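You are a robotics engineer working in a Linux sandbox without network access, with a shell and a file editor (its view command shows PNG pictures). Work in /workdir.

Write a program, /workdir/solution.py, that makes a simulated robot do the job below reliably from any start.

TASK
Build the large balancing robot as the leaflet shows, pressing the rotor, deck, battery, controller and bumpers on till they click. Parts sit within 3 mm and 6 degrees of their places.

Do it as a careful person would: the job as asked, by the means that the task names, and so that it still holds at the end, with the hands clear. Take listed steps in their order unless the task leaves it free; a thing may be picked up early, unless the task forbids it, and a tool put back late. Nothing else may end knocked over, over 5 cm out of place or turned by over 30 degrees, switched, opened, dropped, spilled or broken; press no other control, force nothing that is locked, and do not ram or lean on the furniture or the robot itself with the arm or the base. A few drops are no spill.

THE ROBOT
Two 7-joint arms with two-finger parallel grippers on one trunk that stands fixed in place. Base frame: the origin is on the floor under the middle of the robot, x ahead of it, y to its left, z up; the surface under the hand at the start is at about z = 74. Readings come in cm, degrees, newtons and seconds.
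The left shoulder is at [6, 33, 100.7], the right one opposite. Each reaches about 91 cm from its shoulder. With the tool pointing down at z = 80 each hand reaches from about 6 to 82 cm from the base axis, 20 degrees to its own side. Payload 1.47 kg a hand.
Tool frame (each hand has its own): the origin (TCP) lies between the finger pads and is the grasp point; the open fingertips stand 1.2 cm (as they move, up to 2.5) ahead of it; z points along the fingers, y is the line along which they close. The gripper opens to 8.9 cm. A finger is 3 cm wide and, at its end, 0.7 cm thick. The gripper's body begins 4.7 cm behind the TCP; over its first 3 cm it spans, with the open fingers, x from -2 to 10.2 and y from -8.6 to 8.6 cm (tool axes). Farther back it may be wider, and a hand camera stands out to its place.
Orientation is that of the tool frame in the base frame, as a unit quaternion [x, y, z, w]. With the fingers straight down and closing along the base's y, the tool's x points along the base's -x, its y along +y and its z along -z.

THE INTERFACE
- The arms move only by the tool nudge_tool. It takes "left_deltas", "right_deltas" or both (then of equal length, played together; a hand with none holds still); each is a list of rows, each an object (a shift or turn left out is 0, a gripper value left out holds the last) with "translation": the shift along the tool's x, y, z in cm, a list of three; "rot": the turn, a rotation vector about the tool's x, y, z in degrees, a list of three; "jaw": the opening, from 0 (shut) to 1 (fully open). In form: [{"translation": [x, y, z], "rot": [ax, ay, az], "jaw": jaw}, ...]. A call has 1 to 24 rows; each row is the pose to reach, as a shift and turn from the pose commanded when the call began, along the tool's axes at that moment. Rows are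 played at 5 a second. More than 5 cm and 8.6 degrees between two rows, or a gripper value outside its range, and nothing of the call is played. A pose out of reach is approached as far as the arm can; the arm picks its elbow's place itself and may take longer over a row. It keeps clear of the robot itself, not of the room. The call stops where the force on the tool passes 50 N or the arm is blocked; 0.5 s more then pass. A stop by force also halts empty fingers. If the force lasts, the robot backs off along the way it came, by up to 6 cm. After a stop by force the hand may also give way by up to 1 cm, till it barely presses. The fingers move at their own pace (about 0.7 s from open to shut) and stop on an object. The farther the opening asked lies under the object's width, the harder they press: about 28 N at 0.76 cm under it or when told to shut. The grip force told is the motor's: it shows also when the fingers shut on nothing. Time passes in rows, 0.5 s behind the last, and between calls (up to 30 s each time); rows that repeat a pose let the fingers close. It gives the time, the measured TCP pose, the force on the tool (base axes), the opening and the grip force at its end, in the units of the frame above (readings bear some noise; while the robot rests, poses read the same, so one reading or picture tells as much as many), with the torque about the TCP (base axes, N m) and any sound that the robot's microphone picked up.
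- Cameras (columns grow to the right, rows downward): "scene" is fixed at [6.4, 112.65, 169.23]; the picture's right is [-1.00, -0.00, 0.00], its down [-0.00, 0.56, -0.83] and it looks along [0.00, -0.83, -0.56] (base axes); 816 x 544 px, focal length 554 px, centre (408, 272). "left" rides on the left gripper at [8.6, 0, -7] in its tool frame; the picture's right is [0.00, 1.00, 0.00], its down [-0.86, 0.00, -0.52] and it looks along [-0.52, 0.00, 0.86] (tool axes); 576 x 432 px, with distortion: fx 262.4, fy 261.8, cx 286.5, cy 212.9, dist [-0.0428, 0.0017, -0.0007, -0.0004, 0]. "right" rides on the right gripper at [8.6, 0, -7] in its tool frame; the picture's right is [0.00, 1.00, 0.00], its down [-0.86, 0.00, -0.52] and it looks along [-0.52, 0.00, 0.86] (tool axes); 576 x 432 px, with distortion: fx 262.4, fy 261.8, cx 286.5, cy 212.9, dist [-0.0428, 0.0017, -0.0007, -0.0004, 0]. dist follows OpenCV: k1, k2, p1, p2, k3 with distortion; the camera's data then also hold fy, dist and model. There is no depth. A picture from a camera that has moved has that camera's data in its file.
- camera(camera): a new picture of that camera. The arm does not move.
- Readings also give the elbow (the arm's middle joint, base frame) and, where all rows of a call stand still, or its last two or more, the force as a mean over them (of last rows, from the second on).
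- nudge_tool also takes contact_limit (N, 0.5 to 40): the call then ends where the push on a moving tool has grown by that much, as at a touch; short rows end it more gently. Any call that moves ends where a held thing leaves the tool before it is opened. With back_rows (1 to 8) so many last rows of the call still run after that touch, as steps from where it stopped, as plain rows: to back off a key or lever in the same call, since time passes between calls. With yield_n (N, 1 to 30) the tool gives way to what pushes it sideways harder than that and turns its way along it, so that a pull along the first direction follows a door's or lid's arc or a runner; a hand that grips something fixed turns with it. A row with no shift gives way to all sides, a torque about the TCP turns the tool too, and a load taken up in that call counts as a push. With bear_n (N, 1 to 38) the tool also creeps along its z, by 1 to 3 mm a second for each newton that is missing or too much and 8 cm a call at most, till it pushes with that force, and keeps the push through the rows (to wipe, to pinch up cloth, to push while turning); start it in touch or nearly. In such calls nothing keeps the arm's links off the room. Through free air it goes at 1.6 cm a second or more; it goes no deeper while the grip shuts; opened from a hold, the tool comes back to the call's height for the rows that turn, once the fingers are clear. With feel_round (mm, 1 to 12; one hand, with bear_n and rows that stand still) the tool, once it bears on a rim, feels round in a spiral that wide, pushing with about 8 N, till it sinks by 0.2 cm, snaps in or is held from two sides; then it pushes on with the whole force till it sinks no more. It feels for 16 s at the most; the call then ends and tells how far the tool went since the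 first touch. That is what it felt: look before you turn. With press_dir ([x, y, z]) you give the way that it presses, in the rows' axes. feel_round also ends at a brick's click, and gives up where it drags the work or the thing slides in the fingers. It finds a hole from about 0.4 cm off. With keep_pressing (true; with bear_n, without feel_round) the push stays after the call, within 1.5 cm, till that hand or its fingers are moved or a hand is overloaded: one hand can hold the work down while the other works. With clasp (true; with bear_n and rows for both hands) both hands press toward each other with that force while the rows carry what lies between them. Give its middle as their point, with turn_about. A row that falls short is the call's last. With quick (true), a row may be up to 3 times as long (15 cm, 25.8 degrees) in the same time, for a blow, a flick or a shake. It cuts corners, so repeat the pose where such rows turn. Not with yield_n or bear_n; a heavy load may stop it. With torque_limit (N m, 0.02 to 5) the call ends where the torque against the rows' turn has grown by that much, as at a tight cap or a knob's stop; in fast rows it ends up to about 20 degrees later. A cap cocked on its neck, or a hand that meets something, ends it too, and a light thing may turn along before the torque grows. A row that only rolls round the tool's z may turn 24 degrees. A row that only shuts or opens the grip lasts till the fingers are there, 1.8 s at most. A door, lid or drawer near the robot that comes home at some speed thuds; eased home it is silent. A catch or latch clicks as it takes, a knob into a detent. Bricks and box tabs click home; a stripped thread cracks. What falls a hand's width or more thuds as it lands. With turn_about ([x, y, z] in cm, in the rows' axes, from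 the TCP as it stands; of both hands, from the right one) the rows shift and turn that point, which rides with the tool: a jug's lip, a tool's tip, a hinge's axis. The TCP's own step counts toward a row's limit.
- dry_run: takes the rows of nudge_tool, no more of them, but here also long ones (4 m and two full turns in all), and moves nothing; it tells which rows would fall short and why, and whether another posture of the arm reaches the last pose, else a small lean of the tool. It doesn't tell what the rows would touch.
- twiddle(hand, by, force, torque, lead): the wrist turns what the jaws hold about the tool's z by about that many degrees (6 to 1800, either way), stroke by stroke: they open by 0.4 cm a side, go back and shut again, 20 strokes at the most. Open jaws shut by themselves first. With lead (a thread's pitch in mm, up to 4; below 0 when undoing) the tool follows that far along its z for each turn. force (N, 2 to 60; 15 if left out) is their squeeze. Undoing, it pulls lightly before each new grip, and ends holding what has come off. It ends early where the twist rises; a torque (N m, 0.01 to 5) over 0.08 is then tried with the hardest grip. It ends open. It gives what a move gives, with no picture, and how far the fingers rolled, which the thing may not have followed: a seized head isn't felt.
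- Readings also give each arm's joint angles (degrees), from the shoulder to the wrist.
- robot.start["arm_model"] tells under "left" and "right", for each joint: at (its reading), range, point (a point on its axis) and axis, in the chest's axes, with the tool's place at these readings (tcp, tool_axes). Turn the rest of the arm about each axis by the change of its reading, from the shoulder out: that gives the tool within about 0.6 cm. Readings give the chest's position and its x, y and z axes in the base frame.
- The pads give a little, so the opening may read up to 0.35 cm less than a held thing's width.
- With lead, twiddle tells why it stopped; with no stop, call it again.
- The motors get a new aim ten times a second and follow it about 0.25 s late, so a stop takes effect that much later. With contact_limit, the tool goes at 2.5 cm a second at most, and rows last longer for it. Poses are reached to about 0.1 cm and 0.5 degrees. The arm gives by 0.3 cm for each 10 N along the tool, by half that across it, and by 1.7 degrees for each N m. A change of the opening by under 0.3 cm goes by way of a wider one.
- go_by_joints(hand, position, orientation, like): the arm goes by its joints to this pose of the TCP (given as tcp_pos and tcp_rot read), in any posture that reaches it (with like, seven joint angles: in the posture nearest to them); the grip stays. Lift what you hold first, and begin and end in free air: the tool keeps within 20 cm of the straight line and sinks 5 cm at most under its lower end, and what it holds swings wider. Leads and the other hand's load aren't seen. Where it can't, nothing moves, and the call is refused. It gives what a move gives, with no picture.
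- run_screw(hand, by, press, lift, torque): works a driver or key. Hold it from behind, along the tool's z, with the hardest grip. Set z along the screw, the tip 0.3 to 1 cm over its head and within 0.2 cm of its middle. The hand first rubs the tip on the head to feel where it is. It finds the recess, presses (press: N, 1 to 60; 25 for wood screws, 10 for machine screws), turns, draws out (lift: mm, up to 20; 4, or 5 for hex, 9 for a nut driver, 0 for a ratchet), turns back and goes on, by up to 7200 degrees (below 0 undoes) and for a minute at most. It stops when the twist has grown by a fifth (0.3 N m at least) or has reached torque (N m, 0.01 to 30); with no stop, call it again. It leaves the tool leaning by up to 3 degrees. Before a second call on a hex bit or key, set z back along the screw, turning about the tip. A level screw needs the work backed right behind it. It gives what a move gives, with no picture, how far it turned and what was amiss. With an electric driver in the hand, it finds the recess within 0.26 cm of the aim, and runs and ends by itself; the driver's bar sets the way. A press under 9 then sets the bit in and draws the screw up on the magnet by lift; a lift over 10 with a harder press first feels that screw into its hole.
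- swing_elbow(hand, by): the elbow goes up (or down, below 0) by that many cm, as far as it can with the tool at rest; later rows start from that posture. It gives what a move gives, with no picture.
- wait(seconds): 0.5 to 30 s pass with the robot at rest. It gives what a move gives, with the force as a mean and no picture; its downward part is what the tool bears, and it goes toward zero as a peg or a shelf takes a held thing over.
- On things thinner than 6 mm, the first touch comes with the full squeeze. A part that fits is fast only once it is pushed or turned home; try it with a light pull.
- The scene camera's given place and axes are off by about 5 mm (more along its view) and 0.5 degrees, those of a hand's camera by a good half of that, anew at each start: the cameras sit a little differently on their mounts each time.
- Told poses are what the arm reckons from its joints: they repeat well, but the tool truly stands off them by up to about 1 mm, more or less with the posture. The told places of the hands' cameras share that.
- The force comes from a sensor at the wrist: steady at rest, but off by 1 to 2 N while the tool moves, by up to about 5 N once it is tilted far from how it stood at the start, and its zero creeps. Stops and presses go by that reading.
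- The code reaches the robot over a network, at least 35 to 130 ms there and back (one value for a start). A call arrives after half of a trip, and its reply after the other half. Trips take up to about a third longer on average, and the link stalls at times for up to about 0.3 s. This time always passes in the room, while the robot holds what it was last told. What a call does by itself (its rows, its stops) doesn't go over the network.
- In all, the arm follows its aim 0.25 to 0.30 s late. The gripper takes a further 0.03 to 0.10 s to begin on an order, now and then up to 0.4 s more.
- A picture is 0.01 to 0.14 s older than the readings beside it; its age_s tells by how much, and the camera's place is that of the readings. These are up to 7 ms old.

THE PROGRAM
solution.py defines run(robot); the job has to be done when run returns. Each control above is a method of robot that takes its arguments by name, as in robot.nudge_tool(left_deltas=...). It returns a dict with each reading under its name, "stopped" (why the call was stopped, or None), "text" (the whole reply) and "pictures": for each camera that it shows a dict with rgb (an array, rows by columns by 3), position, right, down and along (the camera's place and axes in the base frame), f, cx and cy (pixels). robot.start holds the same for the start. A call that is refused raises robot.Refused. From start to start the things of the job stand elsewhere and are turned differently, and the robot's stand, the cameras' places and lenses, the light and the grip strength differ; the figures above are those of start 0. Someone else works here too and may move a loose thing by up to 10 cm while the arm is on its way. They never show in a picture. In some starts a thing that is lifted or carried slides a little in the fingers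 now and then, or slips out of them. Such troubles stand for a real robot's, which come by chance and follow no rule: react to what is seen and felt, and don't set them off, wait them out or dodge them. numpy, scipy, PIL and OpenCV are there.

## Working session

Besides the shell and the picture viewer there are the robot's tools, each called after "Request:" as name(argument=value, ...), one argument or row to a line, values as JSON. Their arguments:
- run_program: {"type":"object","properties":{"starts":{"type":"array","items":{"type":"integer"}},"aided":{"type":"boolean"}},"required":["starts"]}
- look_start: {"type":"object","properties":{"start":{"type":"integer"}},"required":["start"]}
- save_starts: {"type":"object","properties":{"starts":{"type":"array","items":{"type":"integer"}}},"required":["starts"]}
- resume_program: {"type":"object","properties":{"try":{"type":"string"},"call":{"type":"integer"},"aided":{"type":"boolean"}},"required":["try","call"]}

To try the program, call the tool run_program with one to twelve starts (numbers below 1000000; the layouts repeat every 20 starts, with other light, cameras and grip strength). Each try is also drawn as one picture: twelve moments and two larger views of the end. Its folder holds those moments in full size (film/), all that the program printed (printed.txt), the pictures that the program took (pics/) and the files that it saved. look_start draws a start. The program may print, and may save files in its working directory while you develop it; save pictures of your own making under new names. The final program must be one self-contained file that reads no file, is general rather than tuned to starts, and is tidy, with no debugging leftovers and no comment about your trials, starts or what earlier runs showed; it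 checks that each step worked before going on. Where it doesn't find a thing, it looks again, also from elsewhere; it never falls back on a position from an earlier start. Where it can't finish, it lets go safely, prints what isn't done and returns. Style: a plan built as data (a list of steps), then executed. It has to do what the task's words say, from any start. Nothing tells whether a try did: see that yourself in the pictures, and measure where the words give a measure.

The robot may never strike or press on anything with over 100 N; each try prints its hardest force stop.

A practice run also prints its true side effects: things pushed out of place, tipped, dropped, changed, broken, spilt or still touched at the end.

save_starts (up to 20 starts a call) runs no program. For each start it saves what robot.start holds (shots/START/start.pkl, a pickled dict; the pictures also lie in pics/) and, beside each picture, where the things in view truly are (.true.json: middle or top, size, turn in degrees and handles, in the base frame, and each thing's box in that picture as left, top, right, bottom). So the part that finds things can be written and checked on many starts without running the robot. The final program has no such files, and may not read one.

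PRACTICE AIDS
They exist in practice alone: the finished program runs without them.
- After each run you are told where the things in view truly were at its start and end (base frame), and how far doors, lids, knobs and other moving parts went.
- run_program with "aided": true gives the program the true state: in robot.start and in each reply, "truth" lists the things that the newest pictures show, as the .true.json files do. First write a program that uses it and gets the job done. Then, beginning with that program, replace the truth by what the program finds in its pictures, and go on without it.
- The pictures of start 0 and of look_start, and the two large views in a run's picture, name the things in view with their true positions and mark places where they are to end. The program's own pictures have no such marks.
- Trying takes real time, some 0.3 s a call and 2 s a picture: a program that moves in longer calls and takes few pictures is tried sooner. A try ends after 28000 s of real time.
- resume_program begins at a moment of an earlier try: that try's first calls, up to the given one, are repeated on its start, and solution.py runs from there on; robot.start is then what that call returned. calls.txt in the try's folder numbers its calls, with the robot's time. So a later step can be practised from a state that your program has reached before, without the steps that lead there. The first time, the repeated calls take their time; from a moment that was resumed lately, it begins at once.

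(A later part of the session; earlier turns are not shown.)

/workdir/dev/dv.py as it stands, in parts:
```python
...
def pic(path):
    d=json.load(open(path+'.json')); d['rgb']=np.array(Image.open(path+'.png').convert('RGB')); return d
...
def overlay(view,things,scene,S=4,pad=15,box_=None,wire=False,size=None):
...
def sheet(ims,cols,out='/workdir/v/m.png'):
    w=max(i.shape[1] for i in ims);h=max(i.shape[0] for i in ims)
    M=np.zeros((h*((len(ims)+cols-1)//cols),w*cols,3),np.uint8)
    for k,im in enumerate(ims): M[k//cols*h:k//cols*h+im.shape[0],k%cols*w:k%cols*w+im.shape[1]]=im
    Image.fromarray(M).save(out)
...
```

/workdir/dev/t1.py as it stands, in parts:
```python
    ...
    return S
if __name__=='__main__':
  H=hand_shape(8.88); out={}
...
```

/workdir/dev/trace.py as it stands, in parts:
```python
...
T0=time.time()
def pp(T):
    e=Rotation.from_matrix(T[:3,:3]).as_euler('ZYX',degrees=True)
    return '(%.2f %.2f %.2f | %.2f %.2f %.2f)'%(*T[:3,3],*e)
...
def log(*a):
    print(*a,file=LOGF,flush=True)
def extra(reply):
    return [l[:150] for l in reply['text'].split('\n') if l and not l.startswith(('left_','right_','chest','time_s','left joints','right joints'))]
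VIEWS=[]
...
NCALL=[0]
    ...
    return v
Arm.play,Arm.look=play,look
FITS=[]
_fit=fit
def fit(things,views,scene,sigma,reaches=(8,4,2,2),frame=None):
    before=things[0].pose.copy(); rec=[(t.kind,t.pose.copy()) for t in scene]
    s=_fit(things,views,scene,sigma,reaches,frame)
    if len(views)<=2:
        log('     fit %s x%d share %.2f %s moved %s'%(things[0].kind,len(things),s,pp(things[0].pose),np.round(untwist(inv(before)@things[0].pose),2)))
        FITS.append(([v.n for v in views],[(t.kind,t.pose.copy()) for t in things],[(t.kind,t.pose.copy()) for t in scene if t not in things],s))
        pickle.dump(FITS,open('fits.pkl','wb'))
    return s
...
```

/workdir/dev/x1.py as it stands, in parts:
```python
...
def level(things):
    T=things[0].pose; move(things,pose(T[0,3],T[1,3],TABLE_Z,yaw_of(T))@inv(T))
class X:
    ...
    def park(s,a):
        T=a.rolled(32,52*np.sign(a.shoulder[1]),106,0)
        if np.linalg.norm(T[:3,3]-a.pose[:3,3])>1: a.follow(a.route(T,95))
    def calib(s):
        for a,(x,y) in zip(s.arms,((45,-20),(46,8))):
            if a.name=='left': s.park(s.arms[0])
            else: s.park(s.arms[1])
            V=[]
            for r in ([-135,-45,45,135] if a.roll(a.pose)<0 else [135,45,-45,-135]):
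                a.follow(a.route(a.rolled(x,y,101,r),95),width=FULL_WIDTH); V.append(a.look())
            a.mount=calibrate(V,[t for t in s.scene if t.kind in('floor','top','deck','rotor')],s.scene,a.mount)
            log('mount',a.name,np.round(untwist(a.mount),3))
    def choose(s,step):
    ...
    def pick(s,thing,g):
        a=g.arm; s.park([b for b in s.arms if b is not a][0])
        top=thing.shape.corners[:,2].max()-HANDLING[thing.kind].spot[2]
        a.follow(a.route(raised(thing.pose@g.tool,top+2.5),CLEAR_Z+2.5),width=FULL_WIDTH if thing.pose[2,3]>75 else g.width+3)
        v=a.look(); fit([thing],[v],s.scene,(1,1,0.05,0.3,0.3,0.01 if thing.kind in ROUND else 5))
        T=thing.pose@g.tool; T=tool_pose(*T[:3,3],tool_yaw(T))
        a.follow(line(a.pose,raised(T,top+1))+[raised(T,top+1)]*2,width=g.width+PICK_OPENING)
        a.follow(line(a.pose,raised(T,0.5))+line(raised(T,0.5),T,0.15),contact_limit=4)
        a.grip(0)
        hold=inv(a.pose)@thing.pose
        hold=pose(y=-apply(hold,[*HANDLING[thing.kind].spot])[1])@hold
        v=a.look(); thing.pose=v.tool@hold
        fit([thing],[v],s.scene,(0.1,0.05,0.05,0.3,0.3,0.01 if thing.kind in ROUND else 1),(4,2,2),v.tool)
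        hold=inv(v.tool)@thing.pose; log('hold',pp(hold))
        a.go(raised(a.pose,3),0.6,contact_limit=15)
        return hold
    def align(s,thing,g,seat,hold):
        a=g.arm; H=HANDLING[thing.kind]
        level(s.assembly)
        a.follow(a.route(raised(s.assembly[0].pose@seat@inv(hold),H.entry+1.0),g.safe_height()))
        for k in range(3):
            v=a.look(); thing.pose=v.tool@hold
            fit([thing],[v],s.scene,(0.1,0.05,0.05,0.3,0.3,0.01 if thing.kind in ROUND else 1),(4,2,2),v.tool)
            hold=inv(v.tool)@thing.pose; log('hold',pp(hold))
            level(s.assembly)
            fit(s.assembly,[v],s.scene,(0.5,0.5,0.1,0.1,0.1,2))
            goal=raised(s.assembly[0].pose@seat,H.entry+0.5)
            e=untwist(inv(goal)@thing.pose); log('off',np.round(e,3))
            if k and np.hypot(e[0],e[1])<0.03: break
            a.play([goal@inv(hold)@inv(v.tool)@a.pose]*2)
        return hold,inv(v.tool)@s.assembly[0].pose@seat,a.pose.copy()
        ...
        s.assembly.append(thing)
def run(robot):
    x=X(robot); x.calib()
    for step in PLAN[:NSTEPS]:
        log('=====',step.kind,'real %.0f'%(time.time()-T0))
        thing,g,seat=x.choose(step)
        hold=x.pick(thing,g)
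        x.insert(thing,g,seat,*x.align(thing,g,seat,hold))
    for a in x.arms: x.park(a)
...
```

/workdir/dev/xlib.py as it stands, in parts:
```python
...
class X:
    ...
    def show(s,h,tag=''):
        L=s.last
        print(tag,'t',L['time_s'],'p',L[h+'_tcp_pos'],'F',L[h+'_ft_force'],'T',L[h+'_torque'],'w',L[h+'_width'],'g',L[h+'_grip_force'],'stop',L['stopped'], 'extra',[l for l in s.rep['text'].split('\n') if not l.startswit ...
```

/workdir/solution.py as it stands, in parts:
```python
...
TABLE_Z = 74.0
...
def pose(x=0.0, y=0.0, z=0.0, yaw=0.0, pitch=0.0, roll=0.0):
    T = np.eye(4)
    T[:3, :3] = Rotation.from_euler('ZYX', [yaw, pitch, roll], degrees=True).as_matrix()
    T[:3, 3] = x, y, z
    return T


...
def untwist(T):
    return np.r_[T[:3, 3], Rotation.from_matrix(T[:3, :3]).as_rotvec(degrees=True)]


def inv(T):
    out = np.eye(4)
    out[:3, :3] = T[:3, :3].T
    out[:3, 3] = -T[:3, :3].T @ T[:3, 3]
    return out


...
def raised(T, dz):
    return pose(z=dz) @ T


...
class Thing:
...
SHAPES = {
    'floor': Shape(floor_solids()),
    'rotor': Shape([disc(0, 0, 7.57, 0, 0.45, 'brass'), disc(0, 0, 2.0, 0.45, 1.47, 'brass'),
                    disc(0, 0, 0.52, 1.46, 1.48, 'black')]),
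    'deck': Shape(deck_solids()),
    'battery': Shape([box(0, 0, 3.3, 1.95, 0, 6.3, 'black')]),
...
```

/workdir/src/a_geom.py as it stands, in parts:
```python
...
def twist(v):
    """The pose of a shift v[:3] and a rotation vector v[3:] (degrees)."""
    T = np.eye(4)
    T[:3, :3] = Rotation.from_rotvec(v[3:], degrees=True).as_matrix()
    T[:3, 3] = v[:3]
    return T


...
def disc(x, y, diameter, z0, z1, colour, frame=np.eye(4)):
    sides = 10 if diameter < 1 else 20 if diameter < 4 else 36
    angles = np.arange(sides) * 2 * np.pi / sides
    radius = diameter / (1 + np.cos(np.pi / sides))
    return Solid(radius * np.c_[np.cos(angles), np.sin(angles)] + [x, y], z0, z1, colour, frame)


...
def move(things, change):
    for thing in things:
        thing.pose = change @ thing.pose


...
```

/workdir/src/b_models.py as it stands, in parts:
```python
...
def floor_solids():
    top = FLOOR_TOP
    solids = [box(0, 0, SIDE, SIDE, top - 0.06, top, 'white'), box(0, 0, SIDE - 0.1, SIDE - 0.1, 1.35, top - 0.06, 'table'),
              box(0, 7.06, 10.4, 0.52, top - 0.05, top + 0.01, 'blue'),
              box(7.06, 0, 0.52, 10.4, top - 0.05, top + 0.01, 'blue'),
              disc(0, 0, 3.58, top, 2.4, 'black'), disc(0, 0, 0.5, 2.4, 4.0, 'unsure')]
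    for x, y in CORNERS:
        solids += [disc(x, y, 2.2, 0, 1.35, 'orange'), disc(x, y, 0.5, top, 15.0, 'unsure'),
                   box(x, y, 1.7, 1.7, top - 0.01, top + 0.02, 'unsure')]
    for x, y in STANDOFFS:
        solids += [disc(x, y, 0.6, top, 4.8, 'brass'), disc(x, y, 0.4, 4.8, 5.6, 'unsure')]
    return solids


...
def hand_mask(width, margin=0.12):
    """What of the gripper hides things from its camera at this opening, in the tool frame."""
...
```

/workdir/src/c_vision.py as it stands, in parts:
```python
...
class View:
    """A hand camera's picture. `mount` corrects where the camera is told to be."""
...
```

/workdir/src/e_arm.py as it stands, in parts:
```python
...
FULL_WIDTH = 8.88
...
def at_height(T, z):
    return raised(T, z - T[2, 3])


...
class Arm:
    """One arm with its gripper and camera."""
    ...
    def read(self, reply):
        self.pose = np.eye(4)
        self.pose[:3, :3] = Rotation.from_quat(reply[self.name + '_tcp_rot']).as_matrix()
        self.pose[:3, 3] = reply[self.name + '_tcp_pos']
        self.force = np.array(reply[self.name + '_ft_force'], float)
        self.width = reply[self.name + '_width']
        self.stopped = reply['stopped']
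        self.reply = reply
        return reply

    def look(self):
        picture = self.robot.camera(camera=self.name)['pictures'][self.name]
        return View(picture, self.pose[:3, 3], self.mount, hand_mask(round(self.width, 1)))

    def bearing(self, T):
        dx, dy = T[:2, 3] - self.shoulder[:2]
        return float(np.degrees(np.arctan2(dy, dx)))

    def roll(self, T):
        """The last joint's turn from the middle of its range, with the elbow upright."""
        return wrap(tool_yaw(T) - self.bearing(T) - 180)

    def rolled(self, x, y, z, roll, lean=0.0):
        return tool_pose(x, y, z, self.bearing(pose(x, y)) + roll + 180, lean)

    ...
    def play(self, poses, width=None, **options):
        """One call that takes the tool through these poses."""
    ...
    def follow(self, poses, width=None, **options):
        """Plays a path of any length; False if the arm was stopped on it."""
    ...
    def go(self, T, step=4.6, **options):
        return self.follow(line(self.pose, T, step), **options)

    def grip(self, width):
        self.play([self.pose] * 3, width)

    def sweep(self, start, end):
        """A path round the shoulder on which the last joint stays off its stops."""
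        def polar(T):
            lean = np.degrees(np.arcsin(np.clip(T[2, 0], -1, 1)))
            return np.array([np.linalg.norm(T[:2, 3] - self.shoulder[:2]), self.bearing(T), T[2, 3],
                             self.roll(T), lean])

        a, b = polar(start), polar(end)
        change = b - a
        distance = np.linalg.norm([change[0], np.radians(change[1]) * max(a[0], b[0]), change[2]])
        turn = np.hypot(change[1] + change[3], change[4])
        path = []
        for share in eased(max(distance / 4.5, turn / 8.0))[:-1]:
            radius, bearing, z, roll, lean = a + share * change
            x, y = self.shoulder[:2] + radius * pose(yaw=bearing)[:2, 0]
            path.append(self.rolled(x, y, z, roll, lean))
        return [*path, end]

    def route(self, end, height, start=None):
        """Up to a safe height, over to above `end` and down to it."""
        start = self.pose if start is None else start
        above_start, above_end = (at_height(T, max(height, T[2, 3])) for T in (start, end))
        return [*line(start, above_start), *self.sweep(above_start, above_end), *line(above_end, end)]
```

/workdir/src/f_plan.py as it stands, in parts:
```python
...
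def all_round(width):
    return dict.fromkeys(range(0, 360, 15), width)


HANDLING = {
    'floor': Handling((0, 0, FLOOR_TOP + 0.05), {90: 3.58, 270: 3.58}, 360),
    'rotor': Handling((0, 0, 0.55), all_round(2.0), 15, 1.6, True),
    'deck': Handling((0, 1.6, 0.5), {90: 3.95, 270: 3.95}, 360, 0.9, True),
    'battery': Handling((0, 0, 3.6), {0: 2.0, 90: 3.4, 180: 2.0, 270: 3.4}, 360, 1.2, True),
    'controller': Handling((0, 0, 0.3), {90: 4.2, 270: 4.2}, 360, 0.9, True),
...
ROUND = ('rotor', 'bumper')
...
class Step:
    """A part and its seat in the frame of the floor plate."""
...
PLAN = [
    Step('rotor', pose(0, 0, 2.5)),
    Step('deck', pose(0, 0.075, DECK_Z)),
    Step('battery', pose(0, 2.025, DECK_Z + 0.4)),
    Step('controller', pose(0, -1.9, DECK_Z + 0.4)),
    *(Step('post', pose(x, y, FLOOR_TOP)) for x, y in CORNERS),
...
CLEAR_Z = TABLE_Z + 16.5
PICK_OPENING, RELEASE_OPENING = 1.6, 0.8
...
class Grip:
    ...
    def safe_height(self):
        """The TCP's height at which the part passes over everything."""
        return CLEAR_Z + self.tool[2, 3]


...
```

Request:
run_program(
  starts=[0],
  aided=true,
)

```text
start 0: the program ran to its end; ended at 87 s after 24 calls; force stops 0; side effects: none; picture: runs/011_start0/film.png
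truly, at the start (base frame, cm): cube floor plate middle [53.2, 5.8, 81.5], turned -97.0 degrees; slotted post middle [43.0, 18.3, 81.4], turned -90.0 degrees; slotted post middle [47.6, 18.3, 81.4], turned -90.0 degrees; slotted post middle [52.2, 18.3, 81.4], turned -90.0 degrees; slotted post middle [56.8, 18.3, 81.4], turned -90.0 degrees; plain face middle [39.2, 33.2, 81.2], turned -65.0 degrees; plain face middle [44.2, 35.6, 81.2], turned -65.0 degrees; blue drive face middle [48.6, 37.6, 81.2], turned -65.0 degrees; blue drive face middle [53.7, 39.9, 81.2], turned -65.0 degrees; cube top plate middle [51.8, -17.3, 74.9], turned -178.0 degrees; brass rotor middle [35.2, -8.0, 74.7], turned 114.0 degrees; orange deck middle [30.6, -22.0, 74.8], turned -85.0 degrees; black battery middle [52.5, -41.7, 77.2], turned -174.0 degrees; green controller middle [34.7, -30.5, 75.0], turned -156.0 degrees; round bumper middle [42.4, -29.0, 74.7], turned 125.0 degrees; round bumper middle [67.6, -30.2, 74.7], turned 163.0 degrees
truly, at the end (base frame, cm): cube floor plate middle [53.2, 5.8, 81.5], turned -97.0 degrees; slotted post middle [43.0, 18.3, 81.4], turned -90.0 degrees; slotted post middle [47.6, 18.3, 81.4], turned -90.0 degrees; slotted post middle [52.2, 18.3, 81.4], turned -90.0 degrees; slotted post middle [56.8, 18.3, 81.4], turned -90.0 degrees; plain face middle [39.2, 33.2, 81.2], turned -65.0 degrees; plain face middle [44.2, 35.6, 81.2], turned -65.0 degrees; blue drive face middle [48.6, 37.6, 81.2], turned -65.0 degrees; blue drive face middle [53.7, 39.9, 81.2], turned -65.0 degrees; cube top plate middle [51.8, -17.3, 74.9], turned -178.0 degrees; brass rotor middle [35.2, -8.0, 74.7], turned 114.0 degrees; orange deck middle [30.6, -22.0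, 74.8], turned -85.0 degrees; black battery middle [52.5, -41.7, 77.2], turned -174.0 degrees; green controller middle [34.7, -30.5, 75.0], turned -156.0 degrees; round bumper middle [42.4, -29.0, 74.7], turned 125.0 degrees; round bumper middle [67.6, -30.2, 74.7], turned 163.0 degrees
```

```bash
cd /workdir && cat runs/011_start0/trace.txt | cut -c1-330
```

```text
right 32 52 106 0 dt 3.6 real 3.6 [ 0.01  0.03 -0.01  0.11 -0.04  0.06] [-34.9, -30.7, -1.1, 129.9, -0.4, 80.8, 0.4] []
right 52 41 93 16 dt 2.2 real 2.0 [-0.1   0.05 -0.06  0.23 -0.1  -0.05] [-13.6, 1.7, 3.5, 121.2, 0.0, 57.2, -16.2] []
right 55 -5 96 45 dt 2.8 real 3.5 [-0.13  0.09 -0.01  0.    0.    0.09] [36.7, 30.4, 1.2, 76.7, -0.6, 72.9, -44.7] []
right 28 20 93 150 dt 3.5 real 3.3 [-0.06  0.01 -0.03 -0.11 -0.    0.01] [47.7, -44.7, -15.8, 158.7, -12.0, 65.3, -139.1] []
  #1 r t=13.3 n=3 w=None  -> 28.04 -20.01 86.97 err [ 0.02 -0.02  0.06  0.11  0.12  0.  ] F [-0.2 -0.2  0. ] w 8.88 g 0
[47.2, -38.6, -18.3, 165.8, -14.2, 52.3, -139.1]
  #2 r t=18.3 n=22 w=None  -> 28.04 -20.01 93.00 err [ 0.    0.   -0.03 -0.11 -0.12 -0.  ] F [-0.1  0.1  0. ] w 8.88 g 0
[47.8, -44.8, -15.9, 158.8, -12.2, 65.4, -139.1]
right 60 10 102 -150 dt 6.4 real 6.4 [ 0.01 -0.04 -0.06 -0.21  0.15  0.2 ] [41.1, 24.2, -24.1, 78.3, 9.9, 79.8, 144.2] []
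  #3 r t=25.9 n=3 w=None  -> 60.01 -9.96 96.04 err [-0.04  0.06  0.02  0.31 -0.1  -0.1 ] F [0.  0.3 0.1] w 8.88 g 0
[41.8, 24.8, -23.5, 87.4, 10.2, 69.9, 143.7]
  #4 r t=30.8 n=21 w=None  -> 60.08 -10.01 102.01 err [-0.   -0.09  0.03  0.    0.    0.  ] F [ 0.   0.1 -0.2] w 8.88 g 0
[41.0, 23.9, -23.7, 78.7, 9.5, 79.2, 144.4]
right 76 30 93 140 dt 6.4 real 6.7 [-0.03  0.05  0.01 -0.15  0.06  0.25] [4.0, 42.8, 1.4, 64.2, -9.8, 64.5, -133.7] []
right 30 30 93 -100 dt 5.1 real 6.0 [-0.05 -0.04  0.02 -0.    0.   -0.12] [-15.8, -49.9, 20.7, 160.4, 16.9, 68.4, 84.2] []
right 32 52 106 0 dt 2.5 real 3.2 [ 0.02  0.03 -0.06 -0.14 -0.07  0.1 ] [-34.8, -30.6, -1.0, 129.8, -0.6, 80.9, 0.6] []
left 32 52 106 0 dt 48.3 real 3.0 [ 0.04 -0.02 -0.01 -0.11 -0.04 -0.2 ] [-35.0, -30.6, -0.9, 129.9, -0.4, 80.7, 0.6] []
left 52 41 93 16 dt 1.6 real 2.4 [-0.04  0.05  0.    0.03 -0.11  0.1 ] [-13.2, 1.7, 3.4, 121.2, -0.1, 57.1, 16.0] []
left 55 -5 96 45 dt 1.8 real 1.8 [-0.14  0.16  0.09  0.22  0.13 -0.13] [37.4, 30.6, 0.9, 76.5, -0.7, 73.0, 45.8] []
left 28 20 93 150 dt 2.6 real 2.5 [ 0.02  0.   -0.01  0.2  -0.12 -0.07] [13.2, -44.8, 15.7, 158.8, 12.3, 65.5, 138.7] []
  #5 l t=55.6 n=3 w=None  -> 28.02 20.04 86.98 err [ 0.    0.04  0.03 -0.2   0.12  0.16] F [0.1 0.  0. ] w 8.88 g 0
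[13.4, -38.8, 18.6, 165.9, 14.7, 52.3, 138.4]
  #6 l t=60.4 n=21 w=None  -> 28.02 20.04 93.06 err [ 0.    0.   -0.08 -0.06 -0.1  -0.1 ] F [-0.2  0.1 -0.2] w 8.88 g 0
[13.6, -44.9, 15.4, 158.8, 12.0, 65.4, 139.0]
left 60 10 102 -150 dt 6.3 real 7.7 [-0.01 -0.02  0.   -0.13  0.22 -0.18] [2.4, 24.6, 27.6, 78.4, -11.3, 79.8, -143.1] []
  #7 l t=68.0 n=3 w=None  -> 60.04 10.04 96.04 err [-0.04  0.06 -0.04  0.01 -0.11 -0.11] F [0.1 0.1 0.1] w 8.88 g 0
[1.6, 25.5, 27.2, 87.1, -12.0, 70.5, -142.3]
  #8 l t=72.8 n=21 w=None  -> 59.98 9.95 102.00 err [ 0.07 -0.08  0.04 -0.   -0.    0.11] F [-0.1  0.  -0.2] w 8.88 g 0
[2.3, 24.6, 27.7, 78.6, -11.3, 79.7, -143.0]
left 76 30 93 140 dt 6.4 real 7.3 [ 0.04  0.05  0.05 -0.21  0.12 -0.24] [0.6, 42.6, -0.9, 64.5, 9.3, 64.2, 134.4] []
left 30 30 93 -100 dt 5.1 real 5.7 [ 0.01  0.03  0.06  0.14 -0.18 -0.04] [30.7, -50.5, -21.0, 160.7, -17.5, 68.5, -83.7] []
left 32 52 106 0 dt 2.5 real 3.4 [ 0.04 -0.05 -0.04 -0.07 -0.14 -0.1 ] [-35.0, -30.4, -1.0, 129.7, -0.4, 80.9, 0.4] []
```

```bash
cd /workdir && python - <<'E'
import numpy as np
# planar joint interpolation: sag of the wrist
L1=np.hypot(29.3,5.25);L2=np.hypot(34.25,7.75)
def ik(r,z):
    r-=7.6; h=z+24.7-100.7; d=np.hypot(r,h); a=np.arccos((L1**2+d*d-L2**2)/(2*L1*d)); t1=np.arctan2(h,r)+a
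    e=L1*np.array([np.cos(t1),np.sin(t1)]); t2=np.arctan2(h-e[1],r-e[0]); return np.array([t1,t2])
def fk(q): return 7.6+L1*np.cos(q[0])+L2*np.cos(q[1]), 76+L1*np.sin(q[0])+L2*np.sin(q[1])
for (a,b) in (((25,93),(68,93)),((35,103),(64,103)),((32,106),(66,93)),((45,93),(66,93)),((20,103),(45,103))):
    qa,qb=ik(*a),ik(*b); print(a,b,[tuple(np.round(fk(qa+(qb-qa)*s),1).tolist()) for s in (.25,.5,.75)])
E
python - <<'E'
s=open('/workdir/src/e_arm.py').read()
i=s.index('    def sweep(')
s=s[:i]+'''    def settle(self, T):
        """Brings the tool as near to T as the arm's steps allow."""
        self.go(T)
        for _ in range(3):
            off = untwist(T @ inv(self.pose))[3:], T[:3, 3] - self.pose[:3, 3]
            if np.abs(off[0]).max() < 0.33 and np.abs(off[1][:2]).max() < 0.055:
                break
            self.play([T])

    def travel(self, T, height):
        """Up to a safe height, over to above T with the elbow upright, and down to T."""
        if self.pose[2, 3] < height - 0.5:
            self.go(at_height(self.pose, height))
        above = at_height(T, max(height, T[2, 3]))
        side = -np.sign(self.shoulder[1])
        self.read(self.robot.go_by_joints(
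            hand=self.name, position=above[:3, 3].tolist(),
            orientation=Rotation.from_matrix(above[:3, :3]).as_quat().tolist(),
            like=[side * self.bearing(T), 0, 0, 110, 0, 70, -side * self.roll(T)]))
        if above[2, 3] > T[2, 3] + 0.01:
            self.go(T)
'''
s=s.replace("        self.reply = reply\n","        self.clicks += 'snap' in reply['text'] or 'click' in reply['text']\n        self.reply = reply\n")
open('/workdir/src/e_arm.py','w').write(s)
s=open('/workdir/dev/trace.py').read()
s=s.replace("Arm.play,Arm.look=play,look","""Arm.play,Arm.look=play,look
class Spy:
    def __init__(s,rb): s.rb=rb; s.start=rb.start; s.Refused=rb.Refused
    def __getattr__(s,k): return getattr(s.rb,k)
    def go_by_joints(s,**k):
        r=s.rb.go_by_joints(**k); NCALL[0]+=1; h=k['hand']
        log('  #%d %s t=%.1f joints ->'%(NCALL[0],h[0],r['time_s']),r[h+'_tcp_pos'],r[h+'_joint angles'],'F',r[h+'_ft_force'],'w',r[h+'_width'],*extra(r)); return r""")
s=s.replace("return [l[:150] for l","return ['CONTACT '+l[11:17] if 'as much as was asked' in l else l[:200] for l")
open('/workdir/dev/trace.py','w').write(s)
s=open('/workdir/dev/x1.py').read()
s=s.replace("a.follow(a.route(T,95))","a.travel(T,95)")
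s=s.replace("a.follow(a.route(a.rolled(x,y,101,r),95),width=FULL_WIDTH)","a.travel(a.rolled(x,y,101,r),95)")
s=s.replace("a.follow(a.route(raised(thing.pose@g.tool,top+2.5),CLEAR_Z+2.5),width=FULL_WIDTH if thing.pose[2,3]>75 else g.width+3)","a.travel(raised(thing.pose@g.tool,top+2.5),CLEAR_Z+2.5); a.grip(FULL_WIDTH if thing.pose[2,3]>75 else g.width+3)")
s=s.replace("        hold=inv(v.tool)@thing.pose; log('hold',pp(hold))\n        a.go(raised(a.pose,3)","        log('prior',pp(hold),'hold',pp(inv(v.tool)@thing.pose))\n        a.go(raised(a.pose,3)")
i=s.index("    def align("); j=s.index("def run(robot)")
s=s[:i]+'''    def align(s,thing,g,seat,prior):
        a=g.arm; H=HANDLING[thing.kind]
        level(s.assembly)
        a.travel(raised(s.assembly[0].pose@seat@inv(prior),H.entry+1.0),g.safe_height())
        for k in range(2):
            v=a.look(); thing.pose=v.tool@prior
            fit([thing],[v],s.scene,(0.1,0.05,0.05,0.3,0.3,0.01 if thing.kind in ROUND else 1),(4,2,2),v.tool)
            hold=inv(v.tool)@thing.pose; log('hold',pp(hold))
            level(s.assembly)
            fit(s.assembly,[v],s.scene,(0.5,0.5,0.1,0.1,0.1,2))
            goal=raised(s.assembly[0].pose@seat,H.entry+0.5)
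            e=untwist(inv(goal)@thing.pose); log('off',np.round(e,3))
            T=goal@inv(hold)@inv(v.tool)@a.pose
            a.settle(T)
        return raised(T,-H.entry-0.5)
    def insert(s,thing,g,seat,home):
        a=g.arm; H=HANDLING[thing.kind]
        f0=a.force[2]; c0=a.clicks
        rep=lambda tag: log('   >>',tag,'above seat %.2f'%(a.pose[2,3]-home[2,3]),'push %.1f'%(a.force[2]-f0))
        down=lambda h,step,n: a.go(at_height(a.pose,home[2,3]+h),step,contact_limit=n)
        ok=down(max(H.entry-1.2,-0.5),0.1,4); rep('entry')
        if not ok and H.entry>3 or not ok and a.pose[2,3]-home[2,3]>H.entry-0.3:
            a.look(); a.play([a.pose]*3,bear_n=8,feel_round=3); rep('feel'); ok=True
        if ok and H.entry>3:
            ok=down(1.0,0.5,6); rep('slide')
        if ok:
            down(-0.6,0.1,4); rep('touch')
        a.look()
        for n in ((10,16,24,34) if H.clicks else (8,)):
            a.go(raised(a.pose,-2.0),0.1,contact_limit=n); rep('press %d'%n)
            if a.clicks>c0: break
        a.grip(g.width+RELEASE_OPENING); a.go(raised(a.pose,5),2.5); a.grip(g.width+3)
        v=a.look(); level(s.assembly); thing.pose=s.assembly[0].pose@seat
        fit(s.assembly,[v],s.scene,(0.5,0.5,0.1,0.1,0.1,2))
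        thing.pose=s.assembly[0].pose@seat
        fit([thing],[v],s.scene,(0.1,0.1,0.5,1,1,0.01 if thing.kind in ROUND else 2))
        log('PLACED',thing.kind,pp(inv(s.assembly[0].pose)@thing.pose),'plan',pp(seat))
        thing.pose=s.assembly[0].pose@seat
        s.assembly.append(thing)
def run(robot):
    x=X(Spy(robot)); x.calib()
    for k in (1,2):
        x.scene.append(Thing('bumper',SHAPES['bumper'],pose(*[(39.5,-16.7),(48.7,-41.3)][k-1],TABLE_Z))) if k==1 else None
    for step in PLAN[:NSTEPS]:
        log('=====',step.kind,'real %.0f'%(time.time()-T0))
        thing,g,seat=x.choose(step)
        hold=x.pick(thing,g)
        x.insert(thing,g,seat,x.align(thing,g,seat,hold))
    for a in x.arms: x.park(a)
NSTEPS=16
'''
open('/workdir/dev/x1.py','w').write(s)
s=open('/workdir/src/f_plan.py').read()
s=s.replace("Step('rotor', pose(0, 0, 2.5))","Step('rotor', pose(0, 0, 2.68))").replace("all_round(2.0), 15, 1.6, True","all_round(2.0), 15, 1.4, True")
open('/workdir/src/f_plan.py','w').write(s)
E
cd /workdir; cat src/[a-y]_*.py dev/trace.py dev/x1.py > solution.py
```

```text
(25, 93) (68, 93) [(36.4, 99.9), (48.7, 102.0), (59.8, 99.5)]
(35, 103) (64, 103) [(43.1, 106.2), (51.0, 107.2), (58.1, 106.0)]
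(32, 106) (66, 93) [(41.2, 107.0), (50.6, 105.1), (59.1, 100.3)]
(45, 93) (66, 93) [(51.3, 94.3), (57.0, 94.7), (61.9, 94.2)]
(20, 103) (45, 103) [(25.5, 105.1), (31.7, 105.9), (38.3, 105.2)]
```

Request:
run_program(
  starts=[0],
  aided=true,
)

```text
start 0: the program crashed; ended at 144 s after 103 calls; force stops 0; side effects: none; picture: runs/012_start0/film.png
truly, at the start (base frame, cm): cube floor plate middle [53.2, 5.8, 81.5], turned -97.0 degrees; slotted post middle [43.0, 18.3, 81.4], turned -90.0 degrees; slotted post middle [47.6, 18.3, 81.4], turned -90.0 degrees; slotted post middle [52.2, 18.3, 81.4], turned -90.0 degrees; slotted post middle [56.8, 18.3, 81.4], turned -90.0 degrees; plain face middle [39.2, 33.2, 81.2], turned -65.0 degrees; plain face middle [44.2, 35.6, 81.2], turned -65.0 degrees; blue drive face middle [48.6, 37.6, 81.2], turned -65.0 degrees; blue drive face middle [53.7, 39.9, 81.2], turned -65.0 degrees; cube top plate middle [51.8, -17.3, 74.9], turned -178.0 degrees; brass rotor middle [35.2, -8.0, 74.7], turned 114.0 degrees; orange deck middle [30.6, -22.0, 74.8], turned -85.0 degrees; black battery middle [52.5, -41.7, 77.2], turned -174.0 degrees; green controller middle [34.7, -30.5, 75.0], turned -156.0 degrees; round bumper middle [42.4, -29.0, 74.7], turned 125.0 degrees; round bumper middle [67.6, -30.2, 74.7], turned 163.0 degrees
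truly, at the end (base frame, cm): cube floor plate middle [53.1, 5.7, 81.5], turned -97.0 degrees; slotted post middle [43.0, 18.3, 81.4], turned -90.0 degrees; slotted post middle [47.6, 18.3, 81.4], turned -90.0 degrees; slotted post middle [52.2, 18.3, 81.4], turned -90.0 degrees; slotted post middle [56.8, 18.3, 81.4], turned -90.0 degrees; plain face middle [39.2, 33.2, 81.2], turned -65.0 degrees; plain face middle [44.2, 35.6, 81.2], turned -65.0 degrees; blue drive face middle [48.6, 37.6, 81.2], turned -65.0 degrees; blue drive face middle [53.7, 39.9, 81.2], turned -65.0 degrees; cube top plate middle [51.8, -17.3, 74.9], turned -178.0 degrees; brass rotor middle [53.1, 5.7, 77.4], turned 129.0 degrees; orange deck middle [53.2, 5.7, 79.6], turned -97.0 degrees; black battery middle [55.1, 5.5, 82.5], turned -96.0 degrees; round bumper middle [42.4, -29.0, 74.7], turned 125.0 degrees; round bumper middle [39.5, -16.7, 74.7], turned -67.0 degrees; round bumper middle [47.2, -41.4, 74.7], turned -135.0 degrees
Traceback (most recent call last):
  File "solution.py", line 984, in run
    thing,g,seat=x.choose(step)
                 ~~~~~~~~^^^^^^
  File "solution.py", line 921, in choose
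    log('choose',step.kind,round(best[0],2),best[2].arm.name,'rel yaw',round(tool_yaw(best[2].tool)))
                                            ~~~~^^^
IndexError: tuple index out of range
```

```bash
cd /workdir; grep -E "=====|choose|>>|PLACED|off|hold|snap|heard|reach|feel" runs/012_start0/trace.txt | sed -e 's/^  #.*heard/heard/' | cut -c1-200
```

```text
===== rotor real 45
choose rotor 1.4 left rel yaw -105
prior (-0.05 0.00 3.00 | 74.65 0.35 -179.75) hold (-0.06 0.05 3.00 | 74.65 0.37 -179.90)
hold (-0.06 0.06 3.02 | 74.65 0.35 -179.81)
off [ 0.07  -0.036  0.648  0.115  0.325  0.02 ]
hold (-0.06 0.06 3.02 | 74.65 0.38 -179.81)
off [-0.016  0.017  0.007  0.003 -0.182 -0.076]
   >> entry above seat 0.26 push 2.4
heard: snap CONTACT row 4 
   >> touch above seat 0.17 push 1.8
   >> press 10 above seat 0.17 push 1.3
PLACED rotor (0.03 0.06 3.00 | 14.99 -0.75 1.36) plan (0.00 -0.00 2.68 | 15.00 0.00 0.00)
===== deck real 100
choose deck 1.9 left rel yaw -90
prior (-1.62 0.01 2.93 | 89.83 0.41 -179.69) hold (-1.62 0.04 2.97 | 89.96 0.47 -179.69)
hold (-1.64 0.04 3.03 | 90.04 0.49 -179.71)
off [ 0.105 -0.07   0.487  0.131 -0.179 -0.264]
hold (-1.63 0.03 3.02 | 90.16 0.48 -179.73)
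off [ 0.043  0.057 -0.041  0.136 -0.181  0.164]
   >> entry above seat 1.18 push 1.4
heard: snap stopped in row 3 (left hand): it sank and bears again, or is held from two sides; the commanded pose is now the measured one
   >> feel above seat 0.13 push 1.1
   >> touch above seat 0.13 push 0.6
   >> press 10 above seat 0.13 push 0.7
PLACED deck (-0.02 -0.02 4.89 | 0.33 0.03 0.06) plan (-0.00 0.07 4.80 | 0.00 0.00 0.00)
===== battery real 174
choose battery 1.34 right rel yaw 0
prior (0.03 -0.03 6.09 | -179.89 -0.15 179.52) hold (0.00 0.00 6.12 | -179.55 -0.16 179.57)
hold (0.10 0.01 6.08 | -179.56 -0.19 179.56)
off [ 0.067  0.104  0.601 -0.298 -0.315 -0.509]
hold (0.12 0.01 6.07 | -179.63 -0.21 179.58)
off [-0.089  0.026 -0.125  0.413  0.518 -0.254]
   >> entry above seat 0.84 push -1.5
   >> press 10 above seat 0.37 push -3.0
heard: snap CONTACT row 16
   >> press 16 above seat 0.22 push 0.2
PLACED battery (-0.02 1.93 4.33 | 0.00 -0.00 -0.00) plan (-0.00 2.02 5.20 | -0.00 0.00 -0.00)
===== controller real 228
```

```bash
cd /workdir && cat > dev/show.py <<'E'
# usage: show.py run cols size N[:kind] ...   overlays of the logged fits on picture N
from dv import *
def load(run):
    d=glob.glob(f'/workdir/runs/{run}*')[0]
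    V={}
    for n,h,T,w,m in pickle.load(open(d+'/views.pkl','rb')):
        V[n]=(h,T,w,m)
    return d,V,pickle.load(open(d+'/fits.pkl','rb'))
def view_of(d,V,n,mount=None):
    h,T,w,m=V[n]; f=sorted(glob.glob(f'{d}/pics/*_{h}.png')); idx=[k for k in sorted(V) if V[k][0]==h].index(n)
    return View(pic(f[idx+1][:-4]),T[:3,3],m if mount is None else mount,hand_mask(round(w,1)))
mk=lambda L:[Thing(k,SHAPES[k],T) for k,T in L]
if __name__=='__main__':
    d,V,F=load(sys.argv[1]); cols,size=int(sys.argv[2]),int(sys.argv[3]); ims=[]
    for a in sys.argv[4:]:
        n,_,kind=a.partition(':'); n=int(n); v=view_of(d,V,n)
        fs=[f for f in F if n in f[0] and (not kind or f[1][0][0].startswith(kind.rstrip('+')))]
        if not fs: ims.append(cv2.resize(np.clip(v.image*1.2,0,255).astype(np.uint8)[::-1,::-1],None,fx=size/576,fy=size/576)); continue
        _,th,sc,s=fs[-1]; th,sc=mk(th),mk(sc)
        im=np.ascontiguousarray(overlay(v,th,th+sc,size=size,wire=kind.endswith('+')))
        cv2.putText(im,'%d %s %.2f'%(n,th[0].kind,s),(3,12),0,0.45,(255,255,255)); ims.append(im)
    sheet(ims,cols)
E
grep -E "look|fit" runs/012_start0/trace.txt | cut -c1-150 | tail -42; ls runs/012_start0/pics | grep png | tr '\n' ' '
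```

```text
     fit rotor x1 share 0.78 (35.17 -8.02 74.03 | -96.79 -0.12 0.16) moved [ 0.13 -0.03  0.02  0.16 -0.12 -0.  ]
  #26 l look [0.04 0.07 0.13] [ 0.14 -0.08  0.12]
     fit rotor x1 share 0.73 (35.17 -8.03 74.03 | -96.92 -0.11 0.07) moved [ 0.05 -0.02  0.   -0.16 -0.01  0.  ]
  #31 l look [ 0.1  -0.01  0.06] [ 0.1  -0.08  0.15]
     fit rotor x1 share 0.89 (53.09 5.70 79.04 | -81.82 0.35 0.10) moved [ 0.05 -0.02 -0.02 -0.06 -0.    0.  ]
     fit floor x1 share 0.76 (53.12 5.77 73.81 | -96.84 0.02 -0.02) moved [ 0.04 -0.03 -0.19 -0.02  0.02 -0.04]
  #33 l look [0.08 0.12 0.07] [ 0.11 -0.05  0.08]
     fit rotor x1 share 0.83 (53.13 5.75 78.45 | -81.83 -0.15 0.01) moved [ 0.05 -0.02 -0.02 -0.06 -0.02  0.  ]
     fit floor x1 share 0.73 (53.12 5.73 73.86 | -96.75 0.03 -0.00) moved [ 0.04  0.   -0.14 -0.    0.03  0.09]
  #37 l look [-0.01  0.13  0.05] [ 0.14 -0.03  0.1 ]
  #42 l look [0.07 0.03 0.06] [ 0.15 -0.07  0.13]
     fit floor x1 share 0.76 (53.12 5.76 73.84 | -96.84 -0.05 0.02) moved [-0.02 -0.   -0.16  0.02 -0.05 -0.09]
     fit rotor x1 share 0.86 (53.17 5.72 76.84 | -81.84 -0.80 1.37) moved [ 0.05  0.05  0.32  1.36 -0.75  0.  ]
  #47 l look [0.05 0.05 0.1 ] [ 0.12 -0.01  0.11]
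     fit deck x1 share 0.83 (30.58 -22.04 74.01 | -84.55 0.05 0.34) moved [ 0.1  -0.05  0.01  0.34  0.05  0.19]
  #51 l look [-0.05  0.08  0.09] [ 0.11 -0.06  0.12]
     fit deck x1 share 0.69 (30.58 -22.04 73.97 | -84.77 -0.05 0.42) moved [ 0.04  0.   -0.04  0.   -0.06 -0.13]
  #56 l look [0.08 0.09 0.13] [ 0.11 -0.02  0.07]
     fit deck x1 share 0.57 (53.14 5.64 80.56 | -97.05 -0.19 0.13) moved [ 0.03 -0.02 -0.1  -0.03 -0.08 -0.21]
     fit floor x2 share 0.70 (53.15 5.74 73.87 | -96.79 -0.01 -0.00) moved [ 0.01  0.03 -0.13 -0.   -0.01  0.05]
  #61 l look [0.08 0.1  0.09] [ 0.15 -0.07  0.11]
     fit deck x1 share 0.55 (53.25 5.70 80.01 | -96.68 -0.18 0.13) moved [ 0.02 -0.01 -0.09 -0.05 -0.07 -0.34]
     fit floor x2 share 0.70 (53.13 5.76 73.85 | -96.84 -0.00 -0.01) moved [-0.01 -0.02 -0.15 -0.01 -0.   -0.06]
  #66 l look [0.1  0.06 0.03] [ 0.14 -0.07  0.14]
  #69 l look [0.09 0.06 0.01] [ 0.14 -0.06  0.08]
  #74 l look [0.09 0.08 0.02] [ 0.12 -0.04  0.11]
     fit floor x2 share 0.70 (53.15 5.75 73.85 | -96.73 -0.02 0.03) moved [ 0.    0.02 -0.15  0.03 -0.02  0.11]
     fit deck x1 share 0.81 (53.13 5.77 78.74 | -96.40 0.00 0.09) moved [-0.02 -0.09  0.09  0.06  0.03  0.33]
  #80 r look [-0.01 -0.01  0.19] [ 0.06  0.01 -0.11]
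     fit battery x1 share 0.88 (52.46 -41.75 74.00 | -174.72 0.02 -0.14) moved [ 0.04  0.05  0.   -0.14  0.02 -0.72]
  #84 r look [0.1  0.07 0.13] [ 0.04  0.   -0.09]
     fit battery x1 share 0.87 (52.45 -41.76 73.97 | -175.19 0.10 -0.18) moved [ 0.02  0.03 -0.03  0.06  0.01 -0.34]
  #89 r look [-0.07  0.06  0.13] [ 0.01  0.02 -0.1 ]
     fit battery x1 share 0.82 (55.28 5.39 81.43 | -97.55 -0.05 -0.02) moved [-0.07  0.04  0.01  0.04  0.04 -0.33]
     fit floor x3 share 0.74 (53.21 5.74 73.92 | -97.04 0.27 0.27) moved [ 0.    0.06 -0.08  0.27  0.27 -0.31]
  #94 r look [-0.03  0.09  0.11] [ 0.03  0.03 -0.09]
     fit battery x1 share 0.79 (55.25 5.59 80.73 | -96.96 0.52 0.41) moved [-0.09  0.04  0.02  0.07  0.06 -0.26]
     fit floor x3 share 0.11 (53.20 5.74 73.99 | -96.70 -0.00 -0.00) moved [ 0.   -0.01 -0.01 -0.   -0.    0.33]
  #97 r look [-0.12  0.09  0.11] [ 0.02  0.03 -0.1 ]
  #103 r look [-0.03 -0.    0.13] [ 0.01  0.03 -0.1 ]
     fit floor x3 share 0.00 (53.07 6.16 74.06 | -98.41 -0.00 0.01) moved [-0.39 -0.18  0.06  0.01 -0.   -1.69]
     fit battery x1 share 0.00 (55.03 5.88 78.81 | -98.41 -0.00 0.01) moved [ 0.  0.  0.  0.  0. -0.]
000_left.png 000_right.png 000_scene.png 004_right.png 006_right.png 009_right.png 011_right.png 015_left.png 018_left.png 020_left.png 023_left.png 028_left.png 033_left.png 039_left.png 041_left.png 047_left.png 053_left.png 059_left.png 064_left.png 070_left.png 076_left.png 082_left.png 086_left.png 092_left.png 099_right.png 104_right.png 110_right.png 115_right.png 119_right.png 126_right.png 
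```

```bash
cd /workdir/dev && python show.py 012 3 620 33:floor 33:rotor 61:deck 89:floor 94:floor 103:floor; cat ../runs/012_start0/calls.txt | tail -3; grep -c . ../runs/012_start0/calls.txt
```

```text
101 142.7 s nudge_tool
102 144.1 s nudge_tool
103 144.2 s camera
103
```

View /workdir/v/m.png

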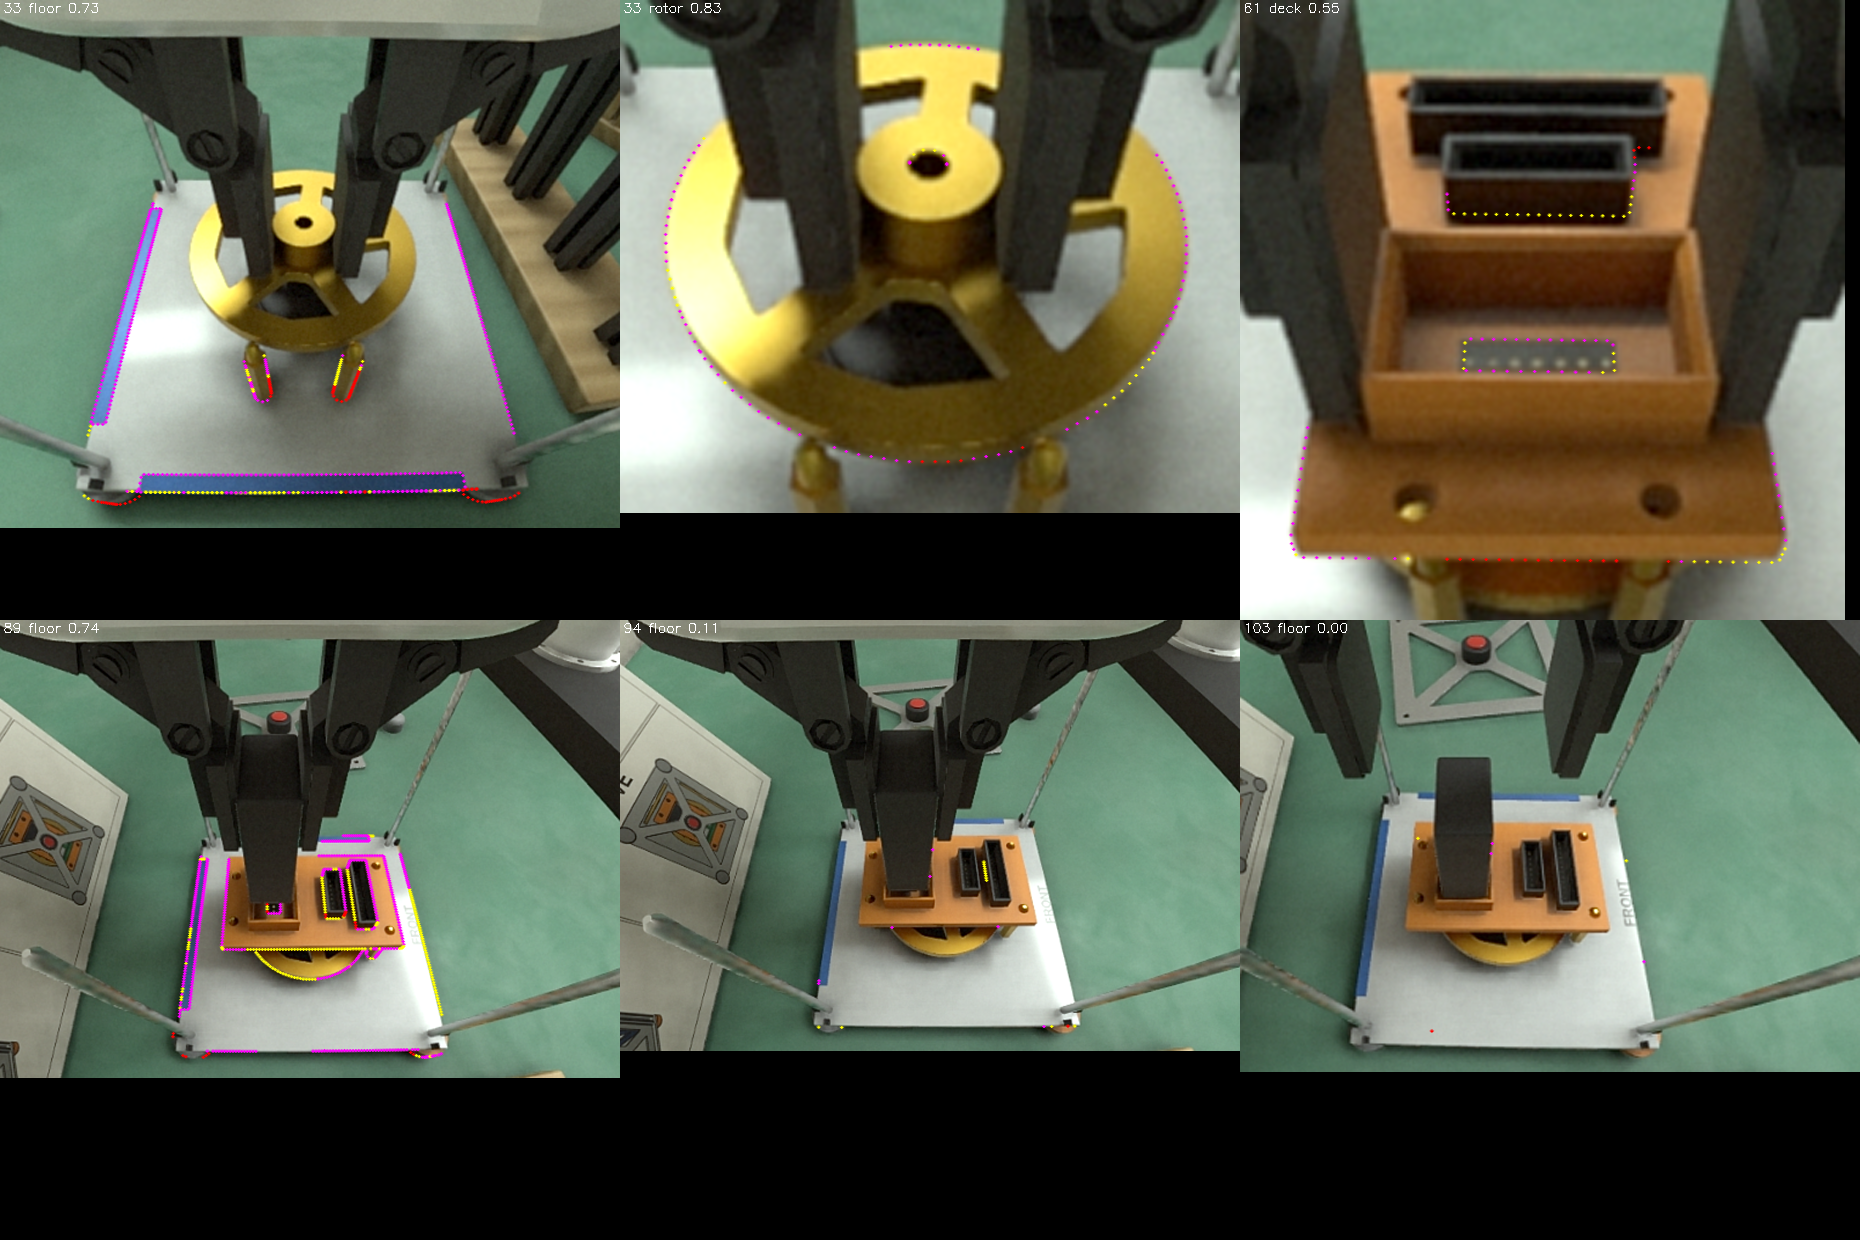

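```bash
cd /workdir && python - <<'E'
import pickle,numpy as np
F=pickle.load(open('runs/012_start0/fits.pkl','rb'))
print([(f[0][0],'%.0e'%np.abs(f[1][0][1][:3,:3]@f[1][0][1][:3,:3].T-np.eye(3)).max()) for f in F if f[1][0][0]=='floor'])
s=open('src/a_geom.py').read()
s=s.replace('''        thing.pose = change @ thing.pose
''','''        thing.pose = twist(untwist(change @ thing.pose))
''')
open('src/a_geom.py','w').write(s)
s=open('src/b_models.py').read()
s=s.replace("disc(x, y, 2.2, 0, 1.35, 'orange')","disc(x, y, 2.2, 0, 1.35, 'unsure')")
open('src/b_models.py','w').write(s)
s=open('dev/x1.py').read()
s=s.replace("""    for k in (1,2):
        x.scene.append(Thing('bumper',SHAPES['bumper'],pose(*[(39.5,-16.7),(48.7,-41.3)][k-1],TABLE_Z))) if k==1 else None
""","""    for p in ((39.5,-16.7),(47.2,-41.4)): x.scene.append(Thing('bumper',SHAPES['bumper'],pose(*p,TABLE_Z)))
""").replace("NSTEPS=16","NSTEPS=17")
s=s.replace("""            a.go(raised(a.pose,-2.0),0.1,contact_limit=n); rep('press %d'%n)
            if a.clicks>c0: break""","""            if a.clicks>c0: break
            a.go(raised(a.pose,-2.0),0.1,contact_limit=n); rep('press %d'%n)""")
open('dev/x1.py','w').write(s)
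s=open('src/f_plan.py').read()
s=s.replace("270: 3.95}, 360, 0.9","270: 3.95}, 360, 1.2")
open('src/f_plan.py','w').write(s)
E
cat src/[a-y]_*.py dev/trace.py dev/x1.py > solution.py
```

```text
[(31, '8e-14'), (33, '3e-12'), (42, '9e-11'), (56, '6e-09'), (61, '2e-07'), (74, '7e-06'), (89, '5e-04'), (94, '2e-02'), (103, '3e-01')]
```

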